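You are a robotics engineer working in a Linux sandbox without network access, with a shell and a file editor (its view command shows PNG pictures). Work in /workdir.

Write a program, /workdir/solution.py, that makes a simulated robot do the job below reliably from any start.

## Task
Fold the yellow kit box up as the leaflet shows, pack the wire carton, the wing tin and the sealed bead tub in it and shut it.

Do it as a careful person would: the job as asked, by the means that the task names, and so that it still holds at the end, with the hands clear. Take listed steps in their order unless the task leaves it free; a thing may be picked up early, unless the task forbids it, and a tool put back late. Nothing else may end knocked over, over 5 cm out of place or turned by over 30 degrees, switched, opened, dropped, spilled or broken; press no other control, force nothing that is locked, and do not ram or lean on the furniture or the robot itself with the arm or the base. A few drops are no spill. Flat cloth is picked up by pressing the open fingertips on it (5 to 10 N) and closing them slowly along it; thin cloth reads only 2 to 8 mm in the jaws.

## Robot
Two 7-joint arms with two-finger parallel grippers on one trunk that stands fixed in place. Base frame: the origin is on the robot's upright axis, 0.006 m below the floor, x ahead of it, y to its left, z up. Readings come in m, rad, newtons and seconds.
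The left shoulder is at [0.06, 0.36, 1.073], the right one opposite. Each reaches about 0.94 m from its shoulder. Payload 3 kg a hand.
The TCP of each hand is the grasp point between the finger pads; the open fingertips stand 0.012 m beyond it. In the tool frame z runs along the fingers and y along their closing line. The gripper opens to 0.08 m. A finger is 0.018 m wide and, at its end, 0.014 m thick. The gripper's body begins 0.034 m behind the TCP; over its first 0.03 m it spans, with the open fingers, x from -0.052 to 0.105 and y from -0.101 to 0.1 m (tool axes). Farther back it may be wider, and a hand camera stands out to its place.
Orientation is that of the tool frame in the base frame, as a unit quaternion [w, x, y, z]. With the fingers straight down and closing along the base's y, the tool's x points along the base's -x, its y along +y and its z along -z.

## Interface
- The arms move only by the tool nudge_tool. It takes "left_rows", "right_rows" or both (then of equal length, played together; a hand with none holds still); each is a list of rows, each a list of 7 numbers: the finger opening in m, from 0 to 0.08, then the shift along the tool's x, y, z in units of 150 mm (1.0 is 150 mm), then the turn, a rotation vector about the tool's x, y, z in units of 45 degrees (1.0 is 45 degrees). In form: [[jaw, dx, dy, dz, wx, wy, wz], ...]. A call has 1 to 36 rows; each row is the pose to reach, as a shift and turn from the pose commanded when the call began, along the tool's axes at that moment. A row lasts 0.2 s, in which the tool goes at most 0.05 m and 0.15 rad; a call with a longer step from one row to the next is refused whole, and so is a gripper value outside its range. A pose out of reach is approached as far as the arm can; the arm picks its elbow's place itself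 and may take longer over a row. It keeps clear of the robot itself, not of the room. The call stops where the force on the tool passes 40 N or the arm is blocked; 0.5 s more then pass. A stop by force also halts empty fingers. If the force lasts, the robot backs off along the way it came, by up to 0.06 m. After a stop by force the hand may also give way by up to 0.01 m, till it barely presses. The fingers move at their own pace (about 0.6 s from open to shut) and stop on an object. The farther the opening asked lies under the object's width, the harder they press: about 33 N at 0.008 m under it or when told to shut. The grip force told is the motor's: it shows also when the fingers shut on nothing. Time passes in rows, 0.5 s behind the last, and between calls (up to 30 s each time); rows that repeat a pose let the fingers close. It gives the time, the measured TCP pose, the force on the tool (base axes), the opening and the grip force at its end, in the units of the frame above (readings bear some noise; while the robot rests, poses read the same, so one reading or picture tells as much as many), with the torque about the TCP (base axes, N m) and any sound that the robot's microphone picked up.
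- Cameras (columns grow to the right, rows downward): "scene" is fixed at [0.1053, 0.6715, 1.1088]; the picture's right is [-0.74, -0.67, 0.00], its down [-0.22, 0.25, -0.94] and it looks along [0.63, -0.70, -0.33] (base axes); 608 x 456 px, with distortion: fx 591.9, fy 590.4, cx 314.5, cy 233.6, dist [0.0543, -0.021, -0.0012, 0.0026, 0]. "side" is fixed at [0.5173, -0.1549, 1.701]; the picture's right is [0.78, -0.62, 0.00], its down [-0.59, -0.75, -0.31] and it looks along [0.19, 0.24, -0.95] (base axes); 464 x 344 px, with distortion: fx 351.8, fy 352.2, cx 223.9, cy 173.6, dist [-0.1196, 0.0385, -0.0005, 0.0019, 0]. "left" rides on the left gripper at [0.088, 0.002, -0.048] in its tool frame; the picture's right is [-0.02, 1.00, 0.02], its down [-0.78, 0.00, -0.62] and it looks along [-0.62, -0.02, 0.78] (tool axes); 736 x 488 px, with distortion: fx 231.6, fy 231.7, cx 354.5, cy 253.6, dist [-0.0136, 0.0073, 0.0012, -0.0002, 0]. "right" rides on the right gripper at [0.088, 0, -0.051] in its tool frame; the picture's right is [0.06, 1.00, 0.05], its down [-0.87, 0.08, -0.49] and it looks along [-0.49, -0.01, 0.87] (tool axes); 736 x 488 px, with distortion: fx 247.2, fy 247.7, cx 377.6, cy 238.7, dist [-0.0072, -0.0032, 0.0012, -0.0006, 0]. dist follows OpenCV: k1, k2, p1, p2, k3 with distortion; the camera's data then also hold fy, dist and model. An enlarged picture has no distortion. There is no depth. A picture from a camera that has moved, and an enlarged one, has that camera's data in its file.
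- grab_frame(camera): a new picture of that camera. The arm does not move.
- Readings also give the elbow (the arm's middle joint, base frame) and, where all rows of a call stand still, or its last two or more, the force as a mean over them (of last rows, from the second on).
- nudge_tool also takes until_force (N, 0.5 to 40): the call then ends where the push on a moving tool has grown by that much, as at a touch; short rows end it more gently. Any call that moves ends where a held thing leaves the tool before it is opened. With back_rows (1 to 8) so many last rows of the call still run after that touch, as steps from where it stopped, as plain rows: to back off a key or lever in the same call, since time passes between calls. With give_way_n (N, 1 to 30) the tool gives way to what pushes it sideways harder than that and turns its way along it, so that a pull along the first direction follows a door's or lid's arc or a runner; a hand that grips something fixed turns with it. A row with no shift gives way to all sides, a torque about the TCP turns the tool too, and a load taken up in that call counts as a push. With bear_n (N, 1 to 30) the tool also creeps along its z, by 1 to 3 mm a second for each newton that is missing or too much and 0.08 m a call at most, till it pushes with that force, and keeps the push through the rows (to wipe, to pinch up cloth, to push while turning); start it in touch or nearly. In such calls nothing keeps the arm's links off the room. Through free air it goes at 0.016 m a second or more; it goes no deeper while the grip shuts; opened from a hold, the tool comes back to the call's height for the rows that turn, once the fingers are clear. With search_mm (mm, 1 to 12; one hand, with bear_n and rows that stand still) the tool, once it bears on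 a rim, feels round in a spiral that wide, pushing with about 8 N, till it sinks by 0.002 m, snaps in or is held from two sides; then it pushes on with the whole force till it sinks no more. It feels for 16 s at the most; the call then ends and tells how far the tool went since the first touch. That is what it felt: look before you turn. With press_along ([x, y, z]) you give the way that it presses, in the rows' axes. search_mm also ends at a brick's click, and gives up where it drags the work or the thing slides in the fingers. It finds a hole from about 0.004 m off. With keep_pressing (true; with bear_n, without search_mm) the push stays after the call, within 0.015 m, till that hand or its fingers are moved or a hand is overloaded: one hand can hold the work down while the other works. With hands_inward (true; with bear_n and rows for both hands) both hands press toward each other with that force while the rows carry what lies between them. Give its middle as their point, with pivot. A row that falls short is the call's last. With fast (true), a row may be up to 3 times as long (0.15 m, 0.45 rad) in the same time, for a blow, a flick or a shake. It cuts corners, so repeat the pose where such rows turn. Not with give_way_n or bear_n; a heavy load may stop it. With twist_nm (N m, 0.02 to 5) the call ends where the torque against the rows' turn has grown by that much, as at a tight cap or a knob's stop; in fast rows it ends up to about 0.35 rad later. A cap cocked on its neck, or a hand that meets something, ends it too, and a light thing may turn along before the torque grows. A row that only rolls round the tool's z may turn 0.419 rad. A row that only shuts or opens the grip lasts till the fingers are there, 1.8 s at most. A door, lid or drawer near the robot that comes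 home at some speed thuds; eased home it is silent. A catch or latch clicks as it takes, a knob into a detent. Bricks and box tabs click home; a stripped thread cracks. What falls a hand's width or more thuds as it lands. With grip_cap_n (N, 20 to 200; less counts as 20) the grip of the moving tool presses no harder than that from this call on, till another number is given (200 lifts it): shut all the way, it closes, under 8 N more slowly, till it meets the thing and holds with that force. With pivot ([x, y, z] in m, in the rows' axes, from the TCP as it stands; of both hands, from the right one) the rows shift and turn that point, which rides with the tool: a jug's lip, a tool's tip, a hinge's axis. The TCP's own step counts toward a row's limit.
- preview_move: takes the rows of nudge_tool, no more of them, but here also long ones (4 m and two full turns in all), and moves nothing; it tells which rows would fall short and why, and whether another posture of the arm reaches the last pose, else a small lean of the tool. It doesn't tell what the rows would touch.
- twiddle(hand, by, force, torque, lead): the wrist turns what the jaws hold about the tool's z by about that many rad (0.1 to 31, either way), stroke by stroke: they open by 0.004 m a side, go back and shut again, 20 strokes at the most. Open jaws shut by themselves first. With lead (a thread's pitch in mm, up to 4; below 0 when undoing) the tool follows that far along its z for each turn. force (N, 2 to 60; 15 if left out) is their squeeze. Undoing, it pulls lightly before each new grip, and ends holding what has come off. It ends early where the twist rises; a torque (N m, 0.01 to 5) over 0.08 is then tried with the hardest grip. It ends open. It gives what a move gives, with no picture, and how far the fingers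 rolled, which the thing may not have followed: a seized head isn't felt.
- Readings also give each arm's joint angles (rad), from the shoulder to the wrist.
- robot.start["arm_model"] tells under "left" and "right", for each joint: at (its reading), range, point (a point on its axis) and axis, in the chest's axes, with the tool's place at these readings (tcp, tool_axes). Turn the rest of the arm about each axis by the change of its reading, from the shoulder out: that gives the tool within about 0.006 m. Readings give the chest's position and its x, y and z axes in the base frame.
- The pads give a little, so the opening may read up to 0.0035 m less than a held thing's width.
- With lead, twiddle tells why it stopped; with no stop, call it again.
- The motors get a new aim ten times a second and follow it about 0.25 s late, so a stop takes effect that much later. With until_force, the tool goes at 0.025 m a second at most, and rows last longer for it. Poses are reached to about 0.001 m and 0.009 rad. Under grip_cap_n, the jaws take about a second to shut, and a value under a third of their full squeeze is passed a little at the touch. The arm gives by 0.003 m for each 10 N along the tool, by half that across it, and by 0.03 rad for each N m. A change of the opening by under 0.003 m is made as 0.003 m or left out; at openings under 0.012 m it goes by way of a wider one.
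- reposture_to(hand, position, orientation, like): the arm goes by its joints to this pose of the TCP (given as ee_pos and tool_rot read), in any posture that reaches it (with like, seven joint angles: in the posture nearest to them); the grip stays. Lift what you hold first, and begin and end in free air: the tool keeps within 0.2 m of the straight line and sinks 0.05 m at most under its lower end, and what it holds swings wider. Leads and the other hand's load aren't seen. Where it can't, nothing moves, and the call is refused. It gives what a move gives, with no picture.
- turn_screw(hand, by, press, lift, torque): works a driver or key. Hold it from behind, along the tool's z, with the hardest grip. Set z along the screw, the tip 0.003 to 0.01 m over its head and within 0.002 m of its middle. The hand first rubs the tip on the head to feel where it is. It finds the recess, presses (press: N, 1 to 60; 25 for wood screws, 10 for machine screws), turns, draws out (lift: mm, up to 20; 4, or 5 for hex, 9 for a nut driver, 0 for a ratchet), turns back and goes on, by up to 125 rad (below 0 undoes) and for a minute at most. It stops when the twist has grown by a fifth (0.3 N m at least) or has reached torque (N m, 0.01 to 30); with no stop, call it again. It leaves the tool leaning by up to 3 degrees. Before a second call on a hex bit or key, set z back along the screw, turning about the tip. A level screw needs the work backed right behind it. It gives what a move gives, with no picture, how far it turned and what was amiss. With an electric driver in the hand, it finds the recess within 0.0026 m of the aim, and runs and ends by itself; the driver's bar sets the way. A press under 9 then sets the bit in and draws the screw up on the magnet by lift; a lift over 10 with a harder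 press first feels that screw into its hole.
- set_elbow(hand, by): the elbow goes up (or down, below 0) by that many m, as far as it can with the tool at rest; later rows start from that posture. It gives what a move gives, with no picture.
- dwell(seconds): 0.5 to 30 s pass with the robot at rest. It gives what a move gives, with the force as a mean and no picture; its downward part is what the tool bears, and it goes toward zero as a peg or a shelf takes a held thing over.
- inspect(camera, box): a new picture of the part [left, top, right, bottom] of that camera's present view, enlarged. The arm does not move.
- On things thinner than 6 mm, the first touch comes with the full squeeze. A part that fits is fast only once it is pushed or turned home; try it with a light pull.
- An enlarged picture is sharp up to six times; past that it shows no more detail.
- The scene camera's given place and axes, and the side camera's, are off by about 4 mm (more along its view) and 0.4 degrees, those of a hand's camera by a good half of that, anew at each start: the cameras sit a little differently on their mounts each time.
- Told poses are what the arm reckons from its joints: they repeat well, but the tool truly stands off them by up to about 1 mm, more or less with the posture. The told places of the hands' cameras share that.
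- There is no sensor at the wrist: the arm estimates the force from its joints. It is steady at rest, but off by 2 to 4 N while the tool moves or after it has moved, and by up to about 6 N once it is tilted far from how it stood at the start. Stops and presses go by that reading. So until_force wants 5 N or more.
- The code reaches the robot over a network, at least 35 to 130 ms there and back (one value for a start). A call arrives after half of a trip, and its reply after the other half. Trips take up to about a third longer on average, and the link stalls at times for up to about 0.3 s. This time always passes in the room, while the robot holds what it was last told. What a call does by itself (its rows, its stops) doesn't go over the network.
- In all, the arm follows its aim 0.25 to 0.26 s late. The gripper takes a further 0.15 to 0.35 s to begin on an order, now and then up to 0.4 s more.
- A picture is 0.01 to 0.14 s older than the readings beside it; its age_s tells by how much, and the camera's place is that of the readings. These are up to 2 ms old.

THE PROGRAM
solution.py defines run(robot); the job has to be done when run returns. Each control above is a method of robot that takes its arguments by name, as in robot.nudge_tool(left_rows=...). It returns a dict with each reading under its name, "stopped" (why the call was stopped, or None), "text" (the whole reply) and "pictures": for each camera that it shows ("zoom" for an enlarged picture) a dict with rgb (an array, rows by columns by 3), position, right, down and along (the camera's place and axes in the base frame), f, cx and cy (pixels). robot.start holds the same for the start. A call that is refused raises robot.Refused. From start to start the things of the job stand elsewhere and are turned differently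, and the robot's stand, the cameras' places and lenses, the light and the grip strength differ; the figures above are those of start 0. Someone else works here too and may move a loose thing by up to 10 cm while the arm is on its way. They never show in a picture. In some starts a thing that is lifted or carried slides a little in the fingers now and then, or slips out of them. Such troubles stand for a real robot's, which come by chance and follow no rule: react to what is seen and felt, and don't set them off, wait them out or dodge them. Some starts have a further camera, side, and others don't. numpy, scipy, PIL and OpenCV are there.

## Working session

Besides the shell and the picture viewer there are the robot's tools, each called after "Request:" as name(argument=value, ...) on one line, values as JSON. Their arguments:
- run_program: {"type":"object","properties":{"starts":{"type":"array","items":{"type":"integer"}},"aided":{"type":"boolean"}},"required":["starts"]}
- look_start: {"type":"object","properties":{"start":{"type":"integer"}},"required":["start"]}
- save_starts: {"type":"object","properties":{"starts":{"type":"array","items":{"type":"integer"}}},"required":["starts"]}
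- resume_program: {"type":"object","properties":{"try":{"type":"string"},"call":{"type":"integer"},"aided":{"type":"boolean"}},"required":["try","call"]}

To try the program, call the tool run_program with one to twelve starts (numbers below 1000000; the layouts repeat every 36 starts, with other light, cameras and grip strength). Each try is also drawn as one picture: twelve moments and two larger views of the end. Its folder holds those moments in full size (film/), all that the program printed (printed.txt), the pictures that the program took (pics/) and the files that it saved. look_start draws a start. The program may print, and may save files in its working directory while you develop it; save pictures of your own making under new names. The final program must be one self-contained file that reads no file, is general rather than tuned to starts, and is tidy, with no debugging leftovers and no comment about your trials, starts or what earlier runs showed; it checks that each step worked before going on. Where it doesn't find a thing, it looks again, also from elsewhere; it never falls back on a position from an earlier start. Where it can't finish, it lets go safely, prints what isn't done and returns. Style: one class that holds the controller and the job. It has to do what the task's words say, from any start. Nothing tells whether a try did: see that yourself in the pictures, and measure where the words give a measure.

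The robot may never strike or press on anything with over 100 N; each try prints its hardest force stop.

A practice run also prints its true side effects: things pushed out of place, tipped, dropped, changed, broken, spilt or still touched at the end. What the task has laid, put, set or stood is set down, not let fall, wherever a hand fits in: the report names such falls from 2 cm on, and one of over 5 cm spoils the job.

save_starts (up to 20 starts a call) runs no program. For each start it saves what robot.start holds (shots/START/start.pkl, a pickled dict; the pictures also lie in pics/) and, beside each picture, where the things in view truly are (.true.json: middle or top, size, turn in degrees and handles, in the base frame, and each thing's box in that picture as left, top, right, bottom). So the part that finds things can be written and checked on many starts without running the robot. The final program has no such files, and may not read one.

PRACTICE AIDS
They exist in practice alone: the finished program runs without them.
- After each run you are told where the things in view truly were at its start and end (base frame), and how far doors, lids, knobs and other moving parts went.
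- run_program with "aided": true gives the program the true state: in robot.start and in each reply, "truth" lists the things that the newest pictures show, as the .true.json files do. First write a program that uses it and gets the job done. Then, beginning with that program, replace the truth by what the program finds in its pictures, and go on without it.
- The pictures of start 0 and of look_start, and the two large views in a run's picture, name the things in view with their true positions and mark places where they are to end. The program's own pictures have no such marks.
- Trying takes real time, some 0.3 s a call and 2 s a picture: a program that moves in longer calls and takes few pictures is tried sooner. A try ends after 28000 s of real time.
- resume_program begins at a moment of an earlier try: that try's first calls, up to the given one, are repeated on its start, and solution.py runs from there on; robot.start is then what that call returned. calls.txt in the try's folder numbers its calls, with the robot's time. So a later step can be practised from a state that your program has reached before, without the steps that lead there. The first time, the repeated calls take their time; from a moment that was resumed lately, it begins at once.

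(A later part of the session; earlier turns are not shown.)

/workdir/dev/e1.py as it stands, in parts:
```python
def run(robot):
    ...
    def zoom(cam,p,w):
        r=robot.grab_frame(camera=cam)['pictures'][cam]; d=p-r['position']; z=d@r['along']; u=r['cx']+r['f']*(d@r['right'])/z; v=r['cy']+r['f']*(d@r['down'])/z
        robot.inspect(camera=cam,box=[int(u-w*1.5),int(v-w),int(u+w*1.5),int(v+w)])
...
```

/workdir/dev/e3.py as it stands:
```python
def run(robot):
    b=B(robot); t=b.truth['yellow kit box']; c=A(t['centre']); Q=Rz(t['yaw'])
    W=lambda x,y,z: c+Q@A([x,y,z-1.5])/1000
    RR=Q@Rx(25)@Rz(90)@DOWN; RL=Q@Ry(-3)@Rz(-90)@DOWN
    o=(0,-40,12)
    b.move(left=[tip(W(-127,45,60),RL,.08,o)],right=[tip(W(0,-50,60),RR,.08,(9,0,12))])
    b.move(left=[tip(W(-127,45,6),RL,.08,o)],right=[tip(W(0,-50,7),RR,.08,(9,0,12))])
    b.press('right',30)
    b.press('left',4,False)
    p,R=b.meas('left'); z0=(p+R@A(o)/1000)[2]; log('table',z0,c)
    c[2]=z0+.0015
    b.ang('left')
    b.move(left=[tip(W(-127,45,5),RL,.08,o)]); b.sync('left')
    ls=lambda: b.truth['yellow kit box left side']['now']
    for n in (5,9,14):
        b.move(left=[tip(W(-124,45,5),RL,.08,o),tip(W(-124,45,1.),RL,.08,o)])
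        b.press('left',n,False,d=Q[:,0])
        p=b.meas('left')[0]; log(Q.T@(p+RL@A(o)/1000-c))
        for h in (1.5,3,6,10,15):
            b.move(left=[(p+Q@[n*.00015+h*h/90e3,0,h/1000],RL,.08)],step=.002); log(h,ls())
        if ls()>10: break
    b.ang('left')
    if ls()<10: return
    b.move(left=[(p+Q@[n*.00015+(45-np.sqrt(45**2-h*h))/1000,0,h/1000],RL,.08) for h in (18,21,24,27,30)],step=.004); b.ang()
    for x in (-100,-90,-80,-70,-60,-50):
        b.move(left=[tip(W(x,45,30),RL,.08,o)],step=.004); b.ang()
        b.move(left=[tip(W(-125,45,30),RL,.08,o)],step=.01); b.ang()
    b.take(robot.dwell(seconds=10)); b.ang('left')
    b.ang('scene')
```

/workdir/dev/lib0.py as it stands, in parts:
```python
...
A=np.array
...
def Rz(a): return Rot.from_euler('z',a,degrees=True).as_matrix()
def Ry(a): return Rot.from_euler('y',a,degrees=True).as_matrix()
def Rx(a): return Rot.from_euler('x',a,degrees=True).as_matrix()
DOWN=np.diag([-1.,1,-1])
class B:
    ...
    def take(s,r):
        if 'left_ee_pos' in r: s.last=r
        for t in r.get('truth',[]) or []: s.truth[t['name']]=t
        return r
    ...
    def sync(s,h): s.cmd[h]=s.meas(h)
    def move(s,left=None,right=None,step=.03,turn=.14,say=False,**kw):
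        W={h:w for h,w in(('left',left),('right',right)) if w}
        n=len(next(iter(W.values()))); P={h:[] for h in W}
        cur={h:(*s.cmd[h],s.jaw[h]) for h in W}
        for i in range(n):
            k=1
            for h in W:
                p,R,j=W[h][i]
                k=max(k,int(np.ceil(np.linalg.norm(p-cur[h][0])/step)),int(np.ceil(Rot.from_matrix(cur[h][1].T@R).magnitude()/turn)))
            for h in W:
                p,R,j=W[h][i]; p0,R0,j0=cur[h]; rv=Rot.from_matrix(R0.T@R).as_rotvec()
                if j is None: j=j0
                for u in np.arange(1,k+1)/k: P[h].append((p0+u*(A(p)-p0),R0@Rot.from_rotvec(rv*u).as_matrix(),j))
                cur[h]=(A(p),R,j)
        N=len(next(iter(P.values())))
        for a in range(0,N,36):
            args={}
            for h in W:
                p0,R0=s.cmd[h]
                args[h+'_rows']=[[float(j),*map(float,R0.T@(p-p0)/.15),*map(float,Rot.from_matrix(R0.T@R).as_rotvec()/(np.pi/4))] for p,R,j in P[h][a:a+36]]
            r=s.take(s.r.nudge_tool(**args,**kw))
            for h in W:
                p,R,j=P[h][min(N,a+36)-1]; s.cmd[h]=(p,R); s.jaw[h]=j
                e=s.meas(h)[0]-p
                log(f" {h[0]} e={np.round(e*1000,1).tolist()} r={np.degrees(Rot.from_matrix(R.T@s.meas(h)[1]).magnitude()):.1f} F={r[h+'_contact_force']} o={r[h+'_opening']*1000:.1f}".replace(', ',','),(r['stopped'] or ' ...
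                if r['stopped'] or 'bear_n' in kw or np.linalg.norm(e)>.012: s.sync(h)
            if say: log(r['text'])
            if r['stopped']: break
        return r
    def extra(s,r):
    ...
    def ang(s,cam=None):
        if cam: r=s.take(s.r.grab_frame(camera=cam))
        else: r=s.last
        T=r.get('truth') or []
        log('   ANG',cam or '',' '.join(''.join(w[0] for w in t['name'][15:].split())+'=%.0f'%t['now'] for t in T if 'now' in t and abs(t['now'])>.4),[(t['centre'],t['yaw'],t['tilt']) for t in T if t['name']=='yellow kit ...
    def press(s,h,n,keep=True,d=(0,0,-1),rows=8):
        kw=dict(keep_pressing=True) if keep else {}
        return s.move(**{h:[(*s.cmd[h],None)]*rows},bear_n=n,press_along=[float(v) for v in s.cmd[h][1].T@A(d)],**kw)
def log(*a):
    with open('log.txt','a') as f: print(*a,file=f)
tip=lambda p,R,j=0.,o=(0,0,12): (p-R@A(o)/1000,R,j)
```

```bash
/workdir/dev/L
```

```text
runs/010_start16 09:25:08
 l e=[-0.2,0.2,0.3] r=0.4 F=[0.8,1.3,-0.2] o=79.9 
 r e=[0.7,0.0,0.4] r=0.2 F=[-0.2,-1.6,0.1] o=79.9 
 l e=[-0.6,0.2,0.6] r=0.2 F=[0.6,0.7,1.0] o=79.9 
 r e=[0.8,0.2,0.9] r=0.1 F=[-1.4,-0.9,0.5] o=79.9 
 r e=[1.8,0.4,-4.3] r=0.2 F=[-10.7,-3.3,31.7] o=79.9 
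 l e=[-0.5,-0.2,-5.6] r=0.1 F=[1.7,1.9,4.4] o=79.9 
table 0.7459787966482248 [0.682 0.075 0.747]
   ANG left  [([0.683, 0.075, 0.747], -1.0, 0)]
 l e=[-0.1,0.6,-1.3] r=0.1 F=[1.6,0.7,-0.3] o=79.9 
 l e=[-0.0,-0.3,-0.5] r=0.5 F=[0.5,0.8,0.2] o=79.9 
 l e=[4.8,-0.2,-0.9] r=0.4 F=[-3.2,1.0,1.5] o=79.9 
[-0.1192  0.0449 -0.0014]
 l e=[-0.3,0.4,-1.4] r=0.4 F=[-5.3,2.4,0.2] o=79.9 
1.5 0.4
 l e=[-0.1,0.5,-1.7] r=0.4 F=[-5.0,3.3,-0.7] o=79.9 
3 2.0
 l e=[0.3,0.4,-1.4] r=0.3 F=[-4.5,1.5,-2.1] o=79.9 
6 6.0
 l e=[2.4,0.1,0.4] r=0.1 F=[1.4,1.7,-0.4] o=79.9 
10 0.2
 l e=[2.1,-0.0,0.3] r=0.1 F=[0.9,1.4,-1.0] o=79.9 
15 0.2
 l e=[1.4,-0.6,0.0] r=0.2 F=[0.6,0.8,1.8] o=79.9 
 l e=[7.8,0.2,-0.9] r=0.6 F=[-8.1,4.3,1.8] o=79.9 
[-0.1162  0.0454 -0.0014]
 l e=[-0.5,0.4,-1.1] r=0.2 F=[-9.2,4.1,1.0] o=79.9 
1.5 0.4
 l e=[-0.5,0.5,-1.3] r=0.1 F=[-8.1,3.4,0.3] o=79.9 
3 2.2
 l e=[-0.3,0.6,-1.6] r=0.2 F=[-9.5,3.9,-0.8] o=79.9 
6 5.5
 l e=[-0.4,0.5,-1.5] r=0.2 F=[-9.4,4.0,-1.1] o=79.9 
10 10.6
 l e=[-0.6,0.7,-1.9] r=0.2 F=[-8.8,3.5,-1.2] o=79.9 
15 16.8
   ANG left ls=17 [([0.687, 0.075, 0.747], -2.0, 0)]
 l e=[2.6,-0.6,1.0] r=0.5 F=[-0.4,-0.3,0.1] o=79.9 
   ANG  ls=1 [([0.688, 0.075, 0.747], -2.0, 0)]
 l e=[2.1,-0.4,1.3] r=0.6 F=[-1.3,0.8,0.2] o=79.9 
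   ANG  ls=1 [([0.688, 0.075, 0.747], -2.0, 0)]
 l e=[2.7,-0.1,1.1] r=0.8 F=[1.3,0.7,0.7] o=79.9 
   ANG  ls=1 [([0.687, 0.075, 0.747], -2.0, 0)]
 l e=[2.8,-0.6,1.7] r=0.8 F=[0.0,1.1,-0.6] o=79.9 
   ANG  ls=1 [([0.687, 0.075, 0.747], -2.0, 0)]
 l e=[2.9,-0.2,1.4] r=0.8 F=[0.9,0.1,-0.1] o=79.9 
   ANG  ls=1 [([0.687, 0.075, 0.747], -2.0, 0)]
 l e=[2.8,-0.0,1.4] r=0.8 F=[0.9,1.0,0.2] o=79.9 
   ANG  ls=1 [([0.687, 0.075, 0.747], -2.0, 0)]
 l e=[2.8,-0.1,1.6] r=0.8 F=[0.7,0.9,0.2] o=79.9 
   ANG  ls=1 [([0.687, 0.075, 0.747], -2.0, 0)]
 l e=[2.1,-0.1,1.3] r=0.7 F=[0.9,2.0,1.2] o=79.9 
   ANG  ls=1 [([0.687, 0.075, 0.747], -2.0, 0)]
 l e=[2.9,-0.2,1.3] r=0.8 F=[0.8,0.7,0.4] o=79.9 
   ANG  ls=1 [([0.687, 0.075, 0.747], -2.0, 0)]
 l e=[2.6,-0.2,1.5] r=0.7 F=[0.7,0.2,-0.2] o=79.9 
   ANG  ls=1 [([0.687, 0.075, 0.747], -2.0, 0)]
 l e=[2.7,-0.7,1.3] r=0.7 F=[1.4,0.9,-1.0] o=79.9 
   ANG  ls=1 [([0.687, 0.075, 0.747], -2.0, 0)]
 l e=[3.0,-0.2,1.2] r=0.8 F=[1.7,0.7,0.5] o=79.9 
   ANG  ls=1 [([0.687, 0.075, 0.747], -2.0, 0)]
 l e=[2.6,-0.5,1.5] r=0.8 F=[1.7,0.4,-0.1] o=79.9 
   ANG  ls=1 [([0.687, 0.075, 0.747], -2.0, 0)]
   ANG left ls=1 [([0.687, 0.075, 0.747], -2.0, 0)]
   ANG scene ls=1 [([0.687, 0.075, 0.747], -2.0, 0)]
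```

```bash
cd /workdir; cat > dev/util.py <<'E'
import pickle,glob,json,numpy as np,cv2
def load(s):
    d=pickle.load(open(f'/workdir/shots/{s}/start.pkl','rb')); th={}
    for f in glob.glob(f'/workdir/shots/{s}/pics/*.true.json'):
        for t in json.load(open(f))['things']: th[t['name']]=t
    return d,th
def loadpic(f):
    m=json.load(open(f[:-4]+'.json')); m={k:(np.array(v) if isinstance(v,list) else v) for k,v in m.items()}; m['rgb']=cv2.imread(f)[...,::-1].copy(); return m
def proj(m,P):
    d=P-m['position']; z=d@m['along']; z=np.where(z>.01,z,np.nan); x=d@m['right']/z; y=d@m['down']/z
    if 'dist' in m:
        k1,k2,p1,p2,k3=m['dist']; r=x*x+y*y; r=np.where(r>1.4*((m['cx']/m['f'])**2+(m['cy']/m['f'])**2),np.nan,r); g=1+k1*r+k2*r*r+k3*r**3
        x,y=x*g+2*p1*x*y+p2*(r+2*x*x),y*g+p1*(r+2*y*y)+2*p2*x*y
    return m['cx']+m['f']*x,m['cy']+m.get('fy',m['f'])*y
def top(m,z,x0=.35,x1=1.15,y0=-.5,y1=.75,S=380):
    X,Y=np.meshgrid(np.arange(x1,x0,-1/S),np.arange(y1,y0,-1/S),indexing='ij')
    u,v=proj(m,np.stack([X,Y,0*X+z],-1))
    return cv2.remap(m['rgb'],np.nan_to_num(u,nan=-9).astype('f'),np.nan_to_num(v,nan=-9).astype('f'),cv2.INTER_LINEAR)
E
python3 - <<'E'
import sys; sys.path.insert(0,'/workdir/dev')
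from util import *
ims=[]
for s in range(20):
    d,th=load(s); z=th['yellow kit box']['centre'][2]
    a=top(d['pictures']['left'],z); b=top(d['pictures']['right'],z)
    k=int((.75-(th['yellow kit box']['centre'][1]-.17))*380); a[:,k:]=b[:,k:]
    for x in (.5,.7,.9): cv2.line(a,(0,int((1.15-x)*380)),(999,int((1.15-x)*380)),(255,0,255),1)
    cv2.line(a,(285,0),(285,999),(255,0,255),1)
    cv2.putText(a,str(s),(5,25),0,.9,(255,0,0),2); ims.append(a)
M=np.vstack([np.hstack(ims[i:i+4]) for i in range(0,20,4)])
cv2.imwrite('/workdir/pics/m.png',M[...,::-1])
E
```

```text
(no output)
```

View /workdir/pics/m.png

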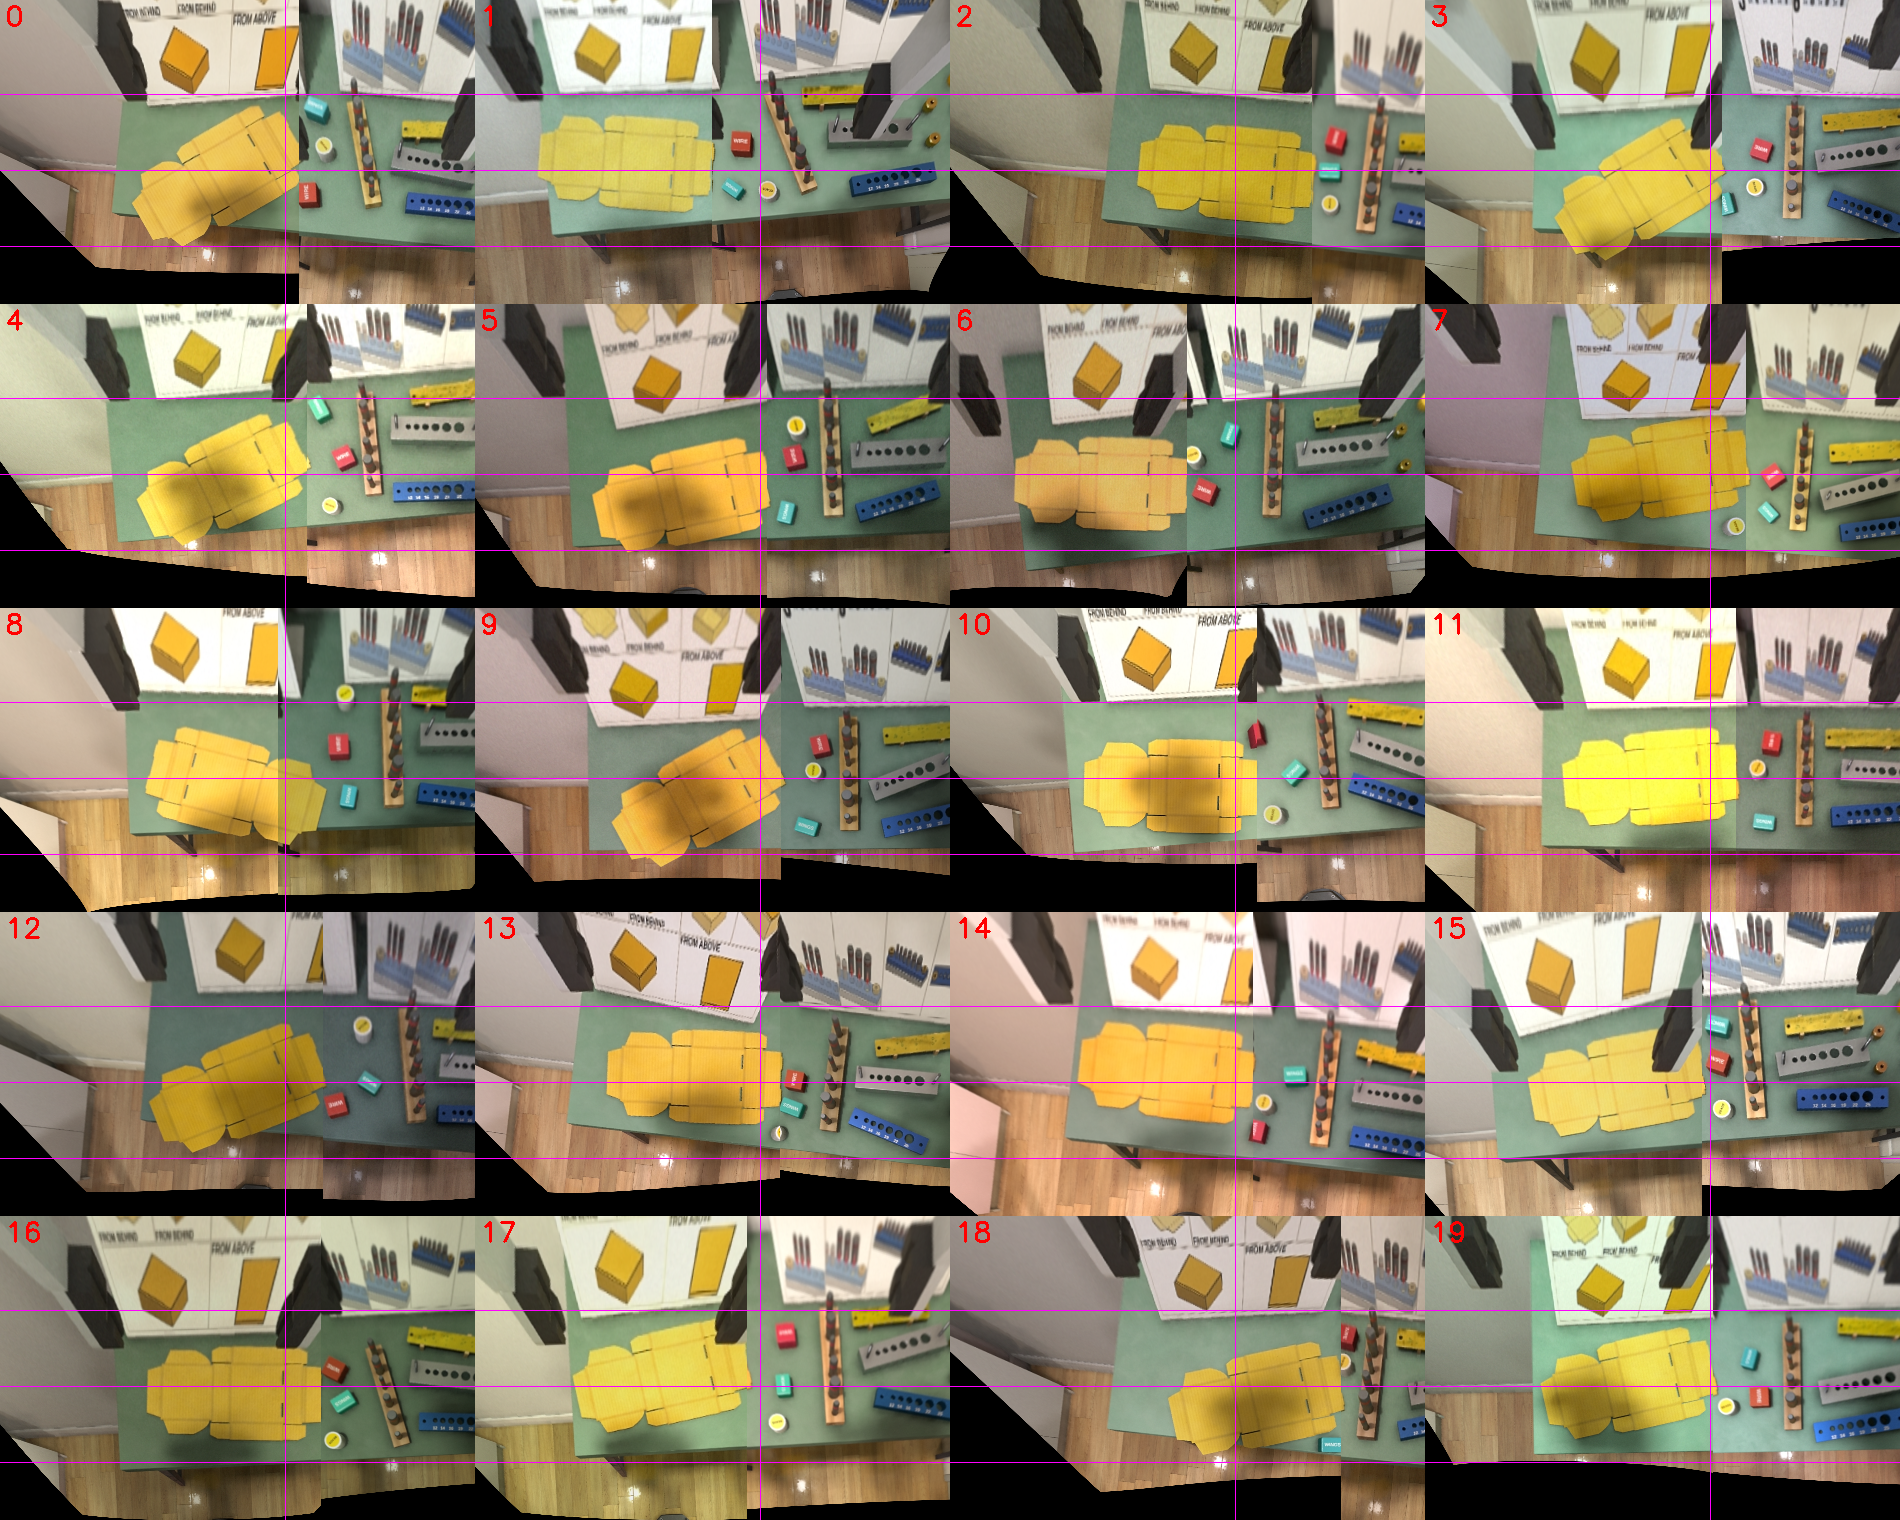

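```bash
cd /workdir; cat > dev/e4.py <<'E'
def run(robot):
    b=B(robot); t=b.truth['yellow kit box']; c=A(t['centre']); Q=Rz(t['yaw'])
    W=lambda x,y,z: c+Q@A([x,y,z-1.5])/1000
    RR=Q@Rx(20)@Rz(90)@DOWN; RL=Q@Ry(-45)@DOWN
    b.move(left=[(A([.4,.3,.95]),RL,0)],right=[tip(W(0,50,60),RR,.08,(9,0,12))])
    b.move(right=[tip(W(0,50,7),RR,.08,(9,0,12))])
    b.press('right',6,False)
    p=b.cmd['right'][0]
    b.move(right=[(p+[-.1,0,0],RR,.08)],step=.008,bear_n=6,press_along=(RR.T@[0,0,-1]).tolist())
    b.move(right=[(p+[-.1,0,.02],RR,.08)])
    b.ang('right'); t=b.truth['yellow kit box']; c=A(t['centre']); Q=Rz(t['yaw'])
    b.move(right=[tip(W(15,-50,7),RR,.06,(9,0,12))])
    b.press('right',20)
    o=(-9,0,12)
    b.move(left=[tip(W(-140,40,40),RL,0,o),tip(W(-140,40,-20),RL,0,o),tip(W(-112,40,-20),RL,0,o),tip(W(-112,40,15),RL,0,o)]); b.ang('right')
    for a in (45,60,75,90,110,130,150):
        s,k=np.sin(np.radians(a)),np.cos(np.radians(a))
        A_=lambda a:tip(W(-76.5-36*np.cos(np.radians(a))-1.5*np.sin(np.radians(a)),40,1.5+36*np.sin(np.radians(a))-1.5*np.cos(np.radians(a))),RL,0,o)
        b.move(left=[A_(u) for u in list(range(40,a,10))+[a]]); b.ang()
        b.move(left=[A_(u) for u in list(range(a,39,-10))]+[tip(W(-130,40,20),RL,0,o)]); b.ang()
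        b.move(left=[tip(W(-140,40,-20),RL,0,o),tip(W(-112,40,-20),RL,0,o),tip(W(-112,40,15),RL,0,o)])
    b.take(robot.dwell(seconds=10)); b.ang()
    b.take(robot.dwell(seconds=30)); b.ang()
    b.ang('scene')
E
cat dev/lib0.py dev/e4.py > solution.py
```

```text
(no output)
```

Request:
run_program(starts=[16], aided=true)

```text
start 16: the program ran to its end; ended at 95 s after 34 calls; force stops 16, the hardest at 87 N; side effects: none; picture: runs/011_start16/film.png
truly, at the start (base frame, m): yellow kit box middle [0.682, 0.075, 0.747], turned -1.0 degrees; wire carton middle [0.741, -0.137, 0.754], turned 63.0 degrees; yellow kit box inside top [0.682, 0.077, 0.749], turned -1.0 degrees; wing tin middle [0.661, -0.159, 0.754], turned 122.0 degrees; sealed bead tub middle [0.562, -0.139, 0.756], turned 136.0 degrees; round punch middle [0.571, -0.302, 0.774], turned -73.0 degrees; round punch middle [0.612, -0.29, 0.774], turned -73.0 degrees; round punch middle [0.654, -0.277, 0.774], turned -73.0 degrees; yellow kit box left back ear middle [0.585, 0.171, 0.747], turned to 0.0 degrees (shut 90.0, open 0.0); yellow kit box left lid wing middle [0.597, 0.263, 0.747], turned to 0.0 degrees (shut 90.0, open 0.0); round punch middle [0.695, -0.265, 0.774], turned -73.0 degrees; guide plate middle [0.609, -0.454, 0.753], turned -91.0 degrees; punch stand middle [0.674, -0.271, 0.753], turned -73.0 degrees; round punch middle [0.736, -0.253, 0.774], turned -73.0 degrees; cutter die middle [0.721, -0.437, 0.771], turned -97.0 degrees; yellow kit box left side middle [0.582, 0.077, 0.747], turned to -0.0 degrees (shut 90.0, open 0.0)
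truly, at the end (base frame, m): yellow kit box middle [0.624, 0.074, 0.747], turned -3.0 degrees; wire carton middle [0.741, -0.137, 0.754], turned 63.0 degrees; yellow kit box inside top [0.624, 0.075, 0.749], turned -3.0 degrees; wing tin middle [0.661, -0.159, 0.754], turned 122.0 degrees; sealed bead tub middle [0.562, -0.139, 0.756], turned 136.0 degrees; yellow kit box front wall middle [0.618, -0.02, 0.747], turned to 0.7 degrees (shut 90.0, open 0.0); yellow kit box left side middle [0.525, 0.079, 0.747], turned to 0.0 degrees (shut 90.0, open 0.0); yellow kit box left back ear middle [0.53, 0.173, 0.748], turned to 1.2 degrees (shut 90.0, open 0.0); yellow kit box wall top middle [0.617, -0.046, 0.748], turned to 0.0 degrees (shut 90.0, open 0.0); yellow kit box right side middle [0.723, 0.068, 0.747], turned to 0.6 degrees (shut 90.0, open 0.0); yellow kit box inner wall middle [0.616, -0.072, 0.748], turned to 0.0 degrees (shut 90.0, open 0.0); yellow kit box right front ear middle [0.717, -0.028, 0.748], turned to 0.8 degrees (shut 90.0, open 0.0); yellow kit box left front ear middle [0.519, -0.018, 0.748], turned to 1.3 degrees (shut 90.0, open 0.0); yellow kit box back wall middle [0.629, 0.168, 0.747], turned to -0.0 degrees (shut 90.0, open 0.0); yellow kit box left lid wing middle [0.545, 0.264, 0.747], turned to 0.0 degrees (shut 90.0, open 0.0); yellow kit box right back ear middle [0.727, 0.162, 0.748], turned to 0.5 degrees (shut 90.0, open 0.0)
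truly, parts that move: yellow kit box left back ear turns from 90 (shut) to 0 (open) degrees: 0 at the start, 0 to 1.2 on the way, 1.2 at the end; yellow kit box left lid wing turns from 90 (shut) to 0 (open) degrees: 0 at the start, 0 to 0 on the way, 0 at the end; yellow kit box left side turns from 90 (shut) to 0 (open) degrees: -0 at the start, -0.5 to 1.3 on the way, 0 at the end; yellow kit box back wall turns from 90 (shut) to 0 (open) degrees: -0 at the start, -0.1 to 0.1 on the way, -0 at the end; yellow kit box right back ear turns from 90 (shut) to 0 (open) degrees: 0 at the start, 0 to 0.5 on the way, 0.5 at the end; yellow kit box right side turns from 90 (shut) to 0 (open) degrees: -0 at the start, -0 to 0.6 on the way, 0.6 at the end; yellow kit box lid turns from 90 (shut) to 0 (open) degrees: 0 at the start, 0 to 0 on the way, -0 at the end; yellow kit box front wall turns from 90 (shut) to 0 (open) degrees: -0 at the start, -0 to 0.7 on the way, 0.7 at the end
```

```bash
/workdir/dev/L
```

```text
runs/011_start16 09:27:01
 l e=[0.3,0.2,0.4] r=0.4 F=[0.7,1.2,1.6] o=0.0 
 r e=[0.9,-0.4,1.4] r=0.3 F=[-1.4,0.3,0.0] o=79.9 
 r e=[1.1,-0.2,1.0] r=0.3 F=[-0.7,-0.7,-0.1] o=79.9 
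 r e=[1.8,-0.3,-4.3] r=0.2 F=[-2.3,-2.7,6.8] o=79.9 
 r e=[0.8,0.7,0.3] r=0.3 F=[0.0,-1.2,6.2] o=79.9 
 r e=[-1.4,-0.6,-2.7] r=0.3 F=[-1.0,0.0,-0.4] o=79.9 
   ANG right  [([0.615, 0.077, 0.747], -1.0, 0)]
 r e=[-2.1,0.7,-3.3] r=0.3 F=[-2.1,0.3,0.7] o=59.8 
 r e=[-1.1,1.4,-4.2] r=0.3 F=[-6.5,-1.7,19.4] o=60.2 
 l e=[-5.1,-0.5,-34.2] r=0.1 F=[-1.6,-0.9,0.9] o=9.2 stopped in row 14 (left hand): the force on the tool passed its limit at 40 N (the reading
   ANG right  [([0.616, 0.077, 0.747], -1.0, 0)]
 l e=[-13.9,-0.3,-27.7] r=1.3 F=[-1.5,3.8,0.8] o=0.0 stopped in row 3 (left hand): the force on the tool passed its limit at 48 N (the readings
   ANG  ls=1 [([0.616, 0.077, 0.747], -1.0, 0)]
 l e=[0.6,-0.3,0.2] r=0.3 F=[0.2,0.9,2.1] o=0.0 
   ANG  fw=1 ls=0 rfe=1 lfe=1 rbe=0 [([0.621, 0.075, 0.747], -3.0, 0)]
 l e=[-4.8,0.8,-33.1] r=0.3 F=[-1.7,1.1,2.3] o=0.0 stopped in row 5 (left hand): the force on the tool passed its limit at 65 N (the readings
 l e=[-20.7,-0.6,-32.1] r=1.6 F=[-0.9,2.0,1.0] o=0.0 stopped in row 3 (left hand): the force on the tool passed its limit at 45 N (the readings
   ANG  ls=0 fw=1 rfe=1 lfe=1 rbe=0 [([0.621, 0.075, 0.747], -3.0, 0)]
 l e=[0.4,-0.6,0.8] r=0.3 F=[0.0,1.7,2.4] o=0.0 
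   ANG  fw=1 ls=0 rfe=1 lfe=1 rbe=0 [([0.621, 0.075, 0.747], -3.0, 0)]
 l e=[-4.9,1.0,-33.7] r=0.3 F=[-1.6,2.4,1.1] o=0.0 stopped in row 5 (left hand): the force on the tool passed its limit at 61 N (the readings
 l e=[-0.2,0.4,-0.0] r=0.3 F=[0.5,3.0,2.5] o=0.0 
   ANG  ls=0 fw=1 rfe=1 lfe=1 rbe=0 [([0.621, 0.075, 0.747], -3.0, 0)]
 l e=[-0.2,0.4,0.2] r=0.1 F=[0.8,2.9,0.2] o=0.0 
   ANG  fw=1 ls=0 rfe=1 lfe=1 rbe=0 [([0.621, 0.075, 0.747], -3.0, 0)]
 l e=[-4.7,1.5,-34.0] r=0.6 F=[-1.5,0.9,1.4] o=0.0 stopped in row 5 (left hand): the force on the tool passed its limit at 42 N (the readings
 l e=[-38.7,-0.4,-39.4] r=1.1 F=[-0.5,2.6,1.2] o=0.0 stopped in row 3 (left hand): the force on the tool passed its limit at 43 N (the readings
   ANG  ls=0 fw=1 rfe=1 lfe=1 rbe=0 [([0.621, 0.075, 0.747], -3.0, 0)]
 l e=[13.3,-1.5,-21.9] r=2.3 F=[-1.2,2.0,0.3] o=0.0 stopped in row 2 (left hand): the force on the tool passed its limit at 65 N (the readings
   ANG  ls=0 fw=1 rfe=1 lfe=1 rbe=0 [([0.621, 0.075, 0.747], -3.0, 0)]
 l e=[-4.9,0.7,-34.0] r=0.7 F=[0.5,1.9,1.4] o=0.0 stopped in row 4 (left hand): the force on the tool passed its limit at 40 N (the readings
 l e=[-51.0,-1.3,-35.8] r=1.5 F=[-0.6,2.1,1.5] o=0.0 stopped in row 3 (left hand): the force on the tool passed its limit at 40 N (the readings
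   ANG  ls=-0 fw=1 lbe=1 rs=1 rfe=1 lfe=1 rbe=0 [([0.621, 0.075, 0.747], -3.0, 0)]
 l e=[13.7,-2.7,-19.5] r=2.0 F=[-3.7,2.0,1.4] o=0.0 stopped in row 2 (left hand): the force on the tool passed its limit at 48 N (the readings
   ANG  fw=1 lbe=1 rs=1 rfe=1 lfe=1 rbe=0 [([0.621, 0.075, 0.747], -3.0, 0)]
 l e=[-4.9,0.2,-34.3] r=0.3 F=[-1.5,1.9,2.7] o=0.0 stopped in row 5 (left hand): the force on the tool passed its limit at 87 N (the readings
 l e=[-62.3,-0.4,-33.2] r=1.1 F=[0.5,2.9,1.5] o=0.0 stopped in row 3 (left hand): the force on the tool passed its limit at 43 N (the readings
   ANG  fw=1 lbe=1 rs=1 rfe=1 lfe=1 rbe=0 [([0.621, 0.075, 0.747], -3.0, 0)]
 l e=[13.4,-2.3,-23.7] r=2.0 F=[-3.5,3.5,-0.7] o=0.0 stopped in row 2 (left hand): the force on the tool passed its limit at 55 N (the readings
   ANG  fw=1 lbe=1 rs=1 rfe=1 lfe=1 rbe=0 [([0.621, 0.075, 0.747], -3.0, 0)]
 l e=[-5.0,1.3,-33.6] r=0.3 F=[-0.8,1.3,1.2] o=0.0 stopped in row 4 (left hand): the force on the tool passed its limit at 58 N (the readings
 l e=[-3.1,-2.3,4.7] r=2.8 F=[-11.8,3.3,10.9] o=0.0 
   ANG  fw=1 lbe=1 rs=1 rfe=1 lfe=1 rbe=0 [([0.624, 0.074, 0.747], -3.0, 0)]
 l e=[-0.2,0.2,0.5] r=0.1 F=[0.5,1.1,0.9] o=0.0 
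   ANG  fw=1 lbe=1 rs=1 rfe=1 lfe=1 rbe=0 [([0.624, 0.074, 0.747], -3.0, 0)]
 l e=[-5.0,1.0,-34.2] r=0.2 F=[-0.2,1.9,1.0] o=0.0 stopped in row 5 (left hand): the force on the tool passed its limit at 66 N (the readings
   ANG  fw=1 lbe=1 rs=1 rfe=1 lfe=1 rbe=0 [([0.624, 0.074, 0.747], -3.0, 0)]
   ANG  fw=1 lbe=1 rs=1 rfe=1 lfe=1 rbe=0 [([0.624, 0.074, 0.747], -3.0, 0)]
   ANG scene fw=1 lbe=1 rs=1 rfe=1 lfe=1 rbe=0 [([0.624, 0.074, 0.747], -3.0, 0)]
```

```bash
cd /workdir; python3 - <<'E'
s=open('dev/lib0.py').read()
s=s.replace("            if r['stopped']: break\n","            if r['stopped'] and 'until_force' not in kw: s.ang('scene'); raise SystemError(r['stopped'])\n            if r['stopped']: break\n")
open('dev/lib0.py','w').write(s)
s=open('dev/e4.py').read()
i=s.index("    b.move(left=[(A([.4"); j=s.index("    b.move(right=[tip(W(15,-50,7)")
s=s[:i]+'''    R0=Q@Rz(90)@DOWN
    b.move(left=[(A([.4,.3,.95]),RL,0)],right=[tip(W(0,30,60),R0,.06)])
    b.move(right=[tip(W(0,30,7),R0,.06)])
    b.press('right',4,False); b.ang('right')
    for n in (3,6,12,3,3,3,3):
        d=max(-.03,.575-b.truth['yellow kit box']['centre'][0])
        if d>-.005: break
        p=b.cmd['right'][0]
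        b.move(right=[(p+[d,0,0],R0,.06)],step=.005,bear_n=n); log(n,d); b.ang()
    b.move(right=[(b.cmd['right'][0]+[0,0,.03],RR,.06)]); b.sync('right')
    b.ang('right'); t=b.truth['yellow kit box']; c=A(t['centre']); Q=Rz(t['yaw'])
'''+s[j:]
open('dev/e4.py','w').write(s)
E
cat dev/lib0.py dev/e4.py > solution.py
```

```text
(no output)
```

Request:
run_program(starts=[16], aided=true)

```text
start 16: the program ran to its end; ended at 111 s after 41 calls; force stops 0; side effects: kit box is still touched; picture: runs/012_start16/film.png
truly, at the start (base frame, m): yellow kit box middle [0.682, 0.075, 0.747], turned -1.0 degrees; wire carton middle [0.741, -0.137, 0.754], turned 63.0 degrees; yellow kit box inside top [0.682, 0.077, 0.749], turned -1.0 degrees; wing tin middle [0.661, -0.159, 0.754], turned 122.0 degrees; sealed bead tub middle [0.562, -0.139, 0.756], turned 136.0 degrees; round punch middle [0.571, -0.302, 0.774], turned -73.0 degrees; round punch middle [0.612, -0.29, 0.774], turned -73.0 degrees; round punch middle [0.654, -0.277, 0.774], turned -73.0 degrees; yellow kit box left back ear middle [0.585, 0.171, 0.747], turned to 0.0 degrees (shut 90.0, open 0.0); yellow kit box left lid wing middle [0.597, 0.263, 0.747], turned to 0.0 degrees (shut 90.0, open 0.0); round punch middle [0.695, -0.265, 0.774], turned -73.0 degrees; guide plate middle [0.609, -0.454, 0.753], turned -91.0 degrees; punch stand middle [0.674, -0.271, 0.753], turned -73.0 degrees; round punch middle [0.736, -0.253, 0.774], turned -73.0 degrees; cutter die middle [0.721, -0.437, 0.771], turned -97.0 degrees; yellow kit box left side middle [0.582, 0.077, 0.747], turned to -0.0 degrees (shut 90.0, open 0.0)
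truly, at the end (base frame, m): yellow kit box middle [0.581, 0.075, 0.747], turned -4.0 degrees; wire carton middle [0.741, -0.137, 0.754], turned 63.0 degrees; yellow kit box inside top [0.581, 0.077, 0.749], turned -4.0 degrees; wing tin middle [0.661, -0.159, 0.754], turned 122.0 degrees; sealed bead tub middle [0.562, -0.139, 0.756], turned 136.0 degrees; yellow kit box front wall middle [0.575, -0.019, 0.747], turned to 0.1 degrees (shut 90.0, open 0.0); yellow kit box left side middle [0.497, 0.081, 0.768], turned to 68.6 degrees (shut 90.0, open 0.0); yellow kit box left back ear middle [0.503, 0.175, 0.768], turned to 0.0 degrees (shut 90.0, open 0.0); yellow kit box wall top middle [0.573, -0.044, 0.747], turned to -0.0 degrees (shut 90.0, open 0.0); yellow kit box right side middle [0.68, 0.069, 0.747], turned to 0.0 degrees (shut 90.0, open 0.0); yellow kit box right front ear middle [0.673, -0.028, 0.747], turned to 0.1 degrees (shut 90.0, open 0.0); yellow kit box inner wall middle [0.571, -0.07, 0.747], turned to -0.0 degrees (shut 90.0, open 0.0); yellow kit box left front ear middle [0.49, -0.015, 0.768], turned to -0.0 degrees (shut 90.0, open 0.0); yellow kit box back wall middle [0.588, 0.169, 0.747], turned to 0.0 degrees (shut 90.0, open 0.0); yellow kit box left lid wing middle [0.505, 0.267, 0.747], turned to 0.0 degrees (shut 90.0, open 0.0); yellow kit box right back ear middle [0.686, 0.162, 0.747], turned to 0.0 degrees (shut 90.0, open 0.0)
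truly, parts that move: yellow kit box left back ear turns from 90 (shut) to 0 (open) degrees: 0 at the start, 0 to 0 on the way, 0 at the end; yellow kit box left lid wing turns from 90 (shut) to 0 (open) degrees: 0 at the start, 0 to 0 on the way, 0 at the end; yellow kit box left side turns from 90 (shut) to 0 (open) degrees: -0 at the start, -0 to 132 on the way, 68.6 at the end; yellow kit box back wall turns from 90 (shut) to 0 (open) degrees: -0 at the start, -0.2 to -0 on the way, 0 at the end; yellow kit box right side turns from 90 (shut) to 0 (open) degrees: -0 at the start, -0 to -0 on the way, 0 at the end; yellow kit box right back ear turns from 90 (shut) to 0 (open) degrees: 0 at the start, 0 to 0 on the way, 0 at the end; yellow kit box front wall turns from 90 (shut) to 0 (open) degrees: -0 at the start, -0 to 0.1 on the way, 0.1 at the end; yellow kit box wall top turns from 90 (shut) to 0 (open) degrees: -0 at the start, -0 to -0 on the way, -0 at the end
```

```bash
/workdir/dev/L
```

```text
runs/012_start16 09:29:41
 l e=[0.1,0.0,0.4] r=0.2 F=[0.3,2.2,2.2] o=0.0 
 r e=[0.1,0.1,-0.8] r=0.2 F=[-1.0,-0.5,1.5] o=59.8 
 r e=[0.6,-0.1,0.4] r=0.3 F=[-0.8,0.0,1.4] o=59.8 
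 r e=[1.2,-0.1,-4.0] r=0.2 F=[-0.5,-1.4,4.3] o=59.8 
   ANG right  [([0.682, 0.075, 0.747], -1.0, 0)]
 r e=[-1.1,0.3,0.2] r=0.2 F=[-1.4,-0.9,1.1] o=59.8 
3 -0.03
   ANG   [([0.66, 0.074, 0.747], -2.0, 0)]
 r e=[1.8,-0.1,0.1] r=0.2 F=[1.0,-1.7,7.0] o=59.8 
6 -0.03
   ANG   [([0.639, 0.075, 0.747], -3.0, 0)]
 r e=[1.0,0.2,0.0] r=0.2 F=[3.9,-0.3,11.5] o=59.8 
12 -0.03
   ANG   [([0.616, 0.075, 0.747], -3.0, 0)]
 r e=[-2.6,-0.5,0.1] r=0.2 F=[-1.6,-0.2,0.5] o=59.8 
3 -0.03
   ANG   [([0.599, 0.075, 0.747], -3.0, 0)]
 r e=[0.5,-0.2,-0.3] r=0.2 F=[0.9,-0.3,3.8] o=59.8 
3 -0.02400000000000002
   ANG   [([0.589, 0.075, 0.747], -3.0, 0)]
 r e=[-0.8,0.0,0.3] r=0.2 F=[-1.2,-0.6,1.0] o=59.8 
3 -0.014000000000000012
   ANG   [([0.582, 0.075, 0.747], -4.0, 0)]
 r e=[1.1,0.1,-0.2] r=0.1 F=[-0.2,-0.7,4.7] o=60.2 
3 -0.007000000000000006
   ANG   [([0.577, 0.075, 0.747], -4.0, 0)]
 r e=[-0.8,0.0,-1.2] r=0.0 F=[-0.7,-0.4,-0.3] o=59.8 
   ANG right  [([0.577, 0.075, 0.747], -4.0, 0)]
 r e=[-0.2,0.5,0.0] r=0.3 F=[-0.6,-0.3,0.3] o=59.8 
 r e=[1.1,0.4,-4.3] r=0.0 F=[-4.7,-4.1,19.7] o=59.8 
 l e=[-0.3,0.5,-0.7] r=0.3 F=[-0.4,3.2,-3.4] o=0.0 
   ANG right ls=24 [([0.578, 0.076, 0.747], -4.0, 0)]
 l e=[-1.4,0.7,0.1] r=0.2 F=[-3.0,4.3,-1.5] o=0.0 
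   ANG  ls=42 [([0.579, 0.076, 0.747], -4.0, 0)]
 l e=[-0.2,0.5,0.9] r=0.0 F=[1.3,2.6,3.0] o=0.0 
   ANG  ls=17 [([0.579, 0.076, 0.747], -4.0, 0)]
 l e=[-1.0,0.4,-0.0] r=0.2 F=[-0.5,2.7,0.9] o=0.0 
 l e=[-1.6,0.7,-0.5] r=0.3 F=[-4.1,1.4,-0.9] o=0.0 
   ANG  ls=53 [([0.58, 0.076, 0.747], -4.0, 0)]
 l e=[-0.5,0.4,0.9] r=0.1 F=[1.0,2.2,1.2] o=0.0 
   ANG  ls=24 [([0.58, 0.076, 0.747], -4.0, 0)]
 l e=[-0.6,0.8,0.5] r=0.1 F=[-0.2,1.2,0.6] o=0.0 
 l e=[-1.7,-0.5,-0.1] r=0.1 F=[-4.0,1.8,-1.2] o=0.0 
   ANG  ls=68 [([0.58, 0.076, 0.747], -4.0, 0)]
 l e=[-0.1,0.3,0.4] r=0.2 F=[1.1,1.6,0.9] o=0.0 
   ANG  ls=32 [([0.58, 0.076, 0.747], -4.0, 0)]
 l e=[-0.6,0.4,0.3] r=0.1 F=[0.1,2.5,1.1] o=0.0 
 l e=[-1.9,0.5,1.1] r=0.1 F=[-4.8,3.1,1.5] o=0.0 
   ANG  ls=83 [([0.58, 0.076, 0.747], -4.0, 0)]
 l e=[-0.2,0.5,0.5] r=0.1 F=[1.1,2.4,1.0] o=0.0 
   ANG  ls=40 [([0.58, 0.076, 0.747], -4.0, 0)]
 l e=[-0.7,0.2,0.3] r=0.2 F=[0.4,0.8,1.2] o=0.0 
 l e=[-1.3,0.5,1.2] r=0.1 F=[-4.5,2.2,1.8] o=0.0 
   ANG  ls=104 [([0.58, 0.076, 0.747], -4.0, 0)]
 l e=[-0.5,0.6,0.8] r=0.2 F=[1.7,2.3,1.1] o=0.0 
   ANG  ls=51 [([0.58, 0.076, 0.747], -4.0, 0)]
 l e=[-0.3,0.5,-0.0] r=0.2 F=[0.5,1.4,1.2] o=0.0 
 l e=[-1.9,-0.5,2.2] r=0.4 F=[-4.1,2.4,5.4] o=0.0 
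   ANG  ls=122 [([0.58, 0.076, 0.747], -4.0, 0)]
 l e=[0.0,1.0,0.8] r=0.0 F=[1.4,2.5,2.2] o=0.0 
   ANG  ls=62 [([0.58, 0.076, 0.747], -4.0, 0)]
 l e=[-0.3,0.8,-0.2] r=0.2 F=[0.0,1.2,0.7] o=0.0 
 l e=[-4.7,-1.2,6.9] r=3.1 F=[-16.9,4.5,15.8] o=0.0 
   ANG  ls=132 [([0.582, 0.075, 0.747], -4.0, 0)]
 l e=[-0.8,1.0,0.9] r=0.1 F=[1.2,2.5,1.7] o=0.0 
   ANG  ls=69 [([0.582, 0.075, 0.747], -4.0, 0)]
 l e=[-0.6,0.3,-0.0] r=0.1 F=[-0.3,1.9,1.3] o=0.0 
   ANG  ls=69 [([0.582, 0.075, 0.747], -4.0, 0)]
   ANG  ls=69 [([0.581, 0.075, 0.747], -4.0, 0)]
   ANG scene ls=69 [([0.581, 0.075, 0.747], -4.0, 0)]
```

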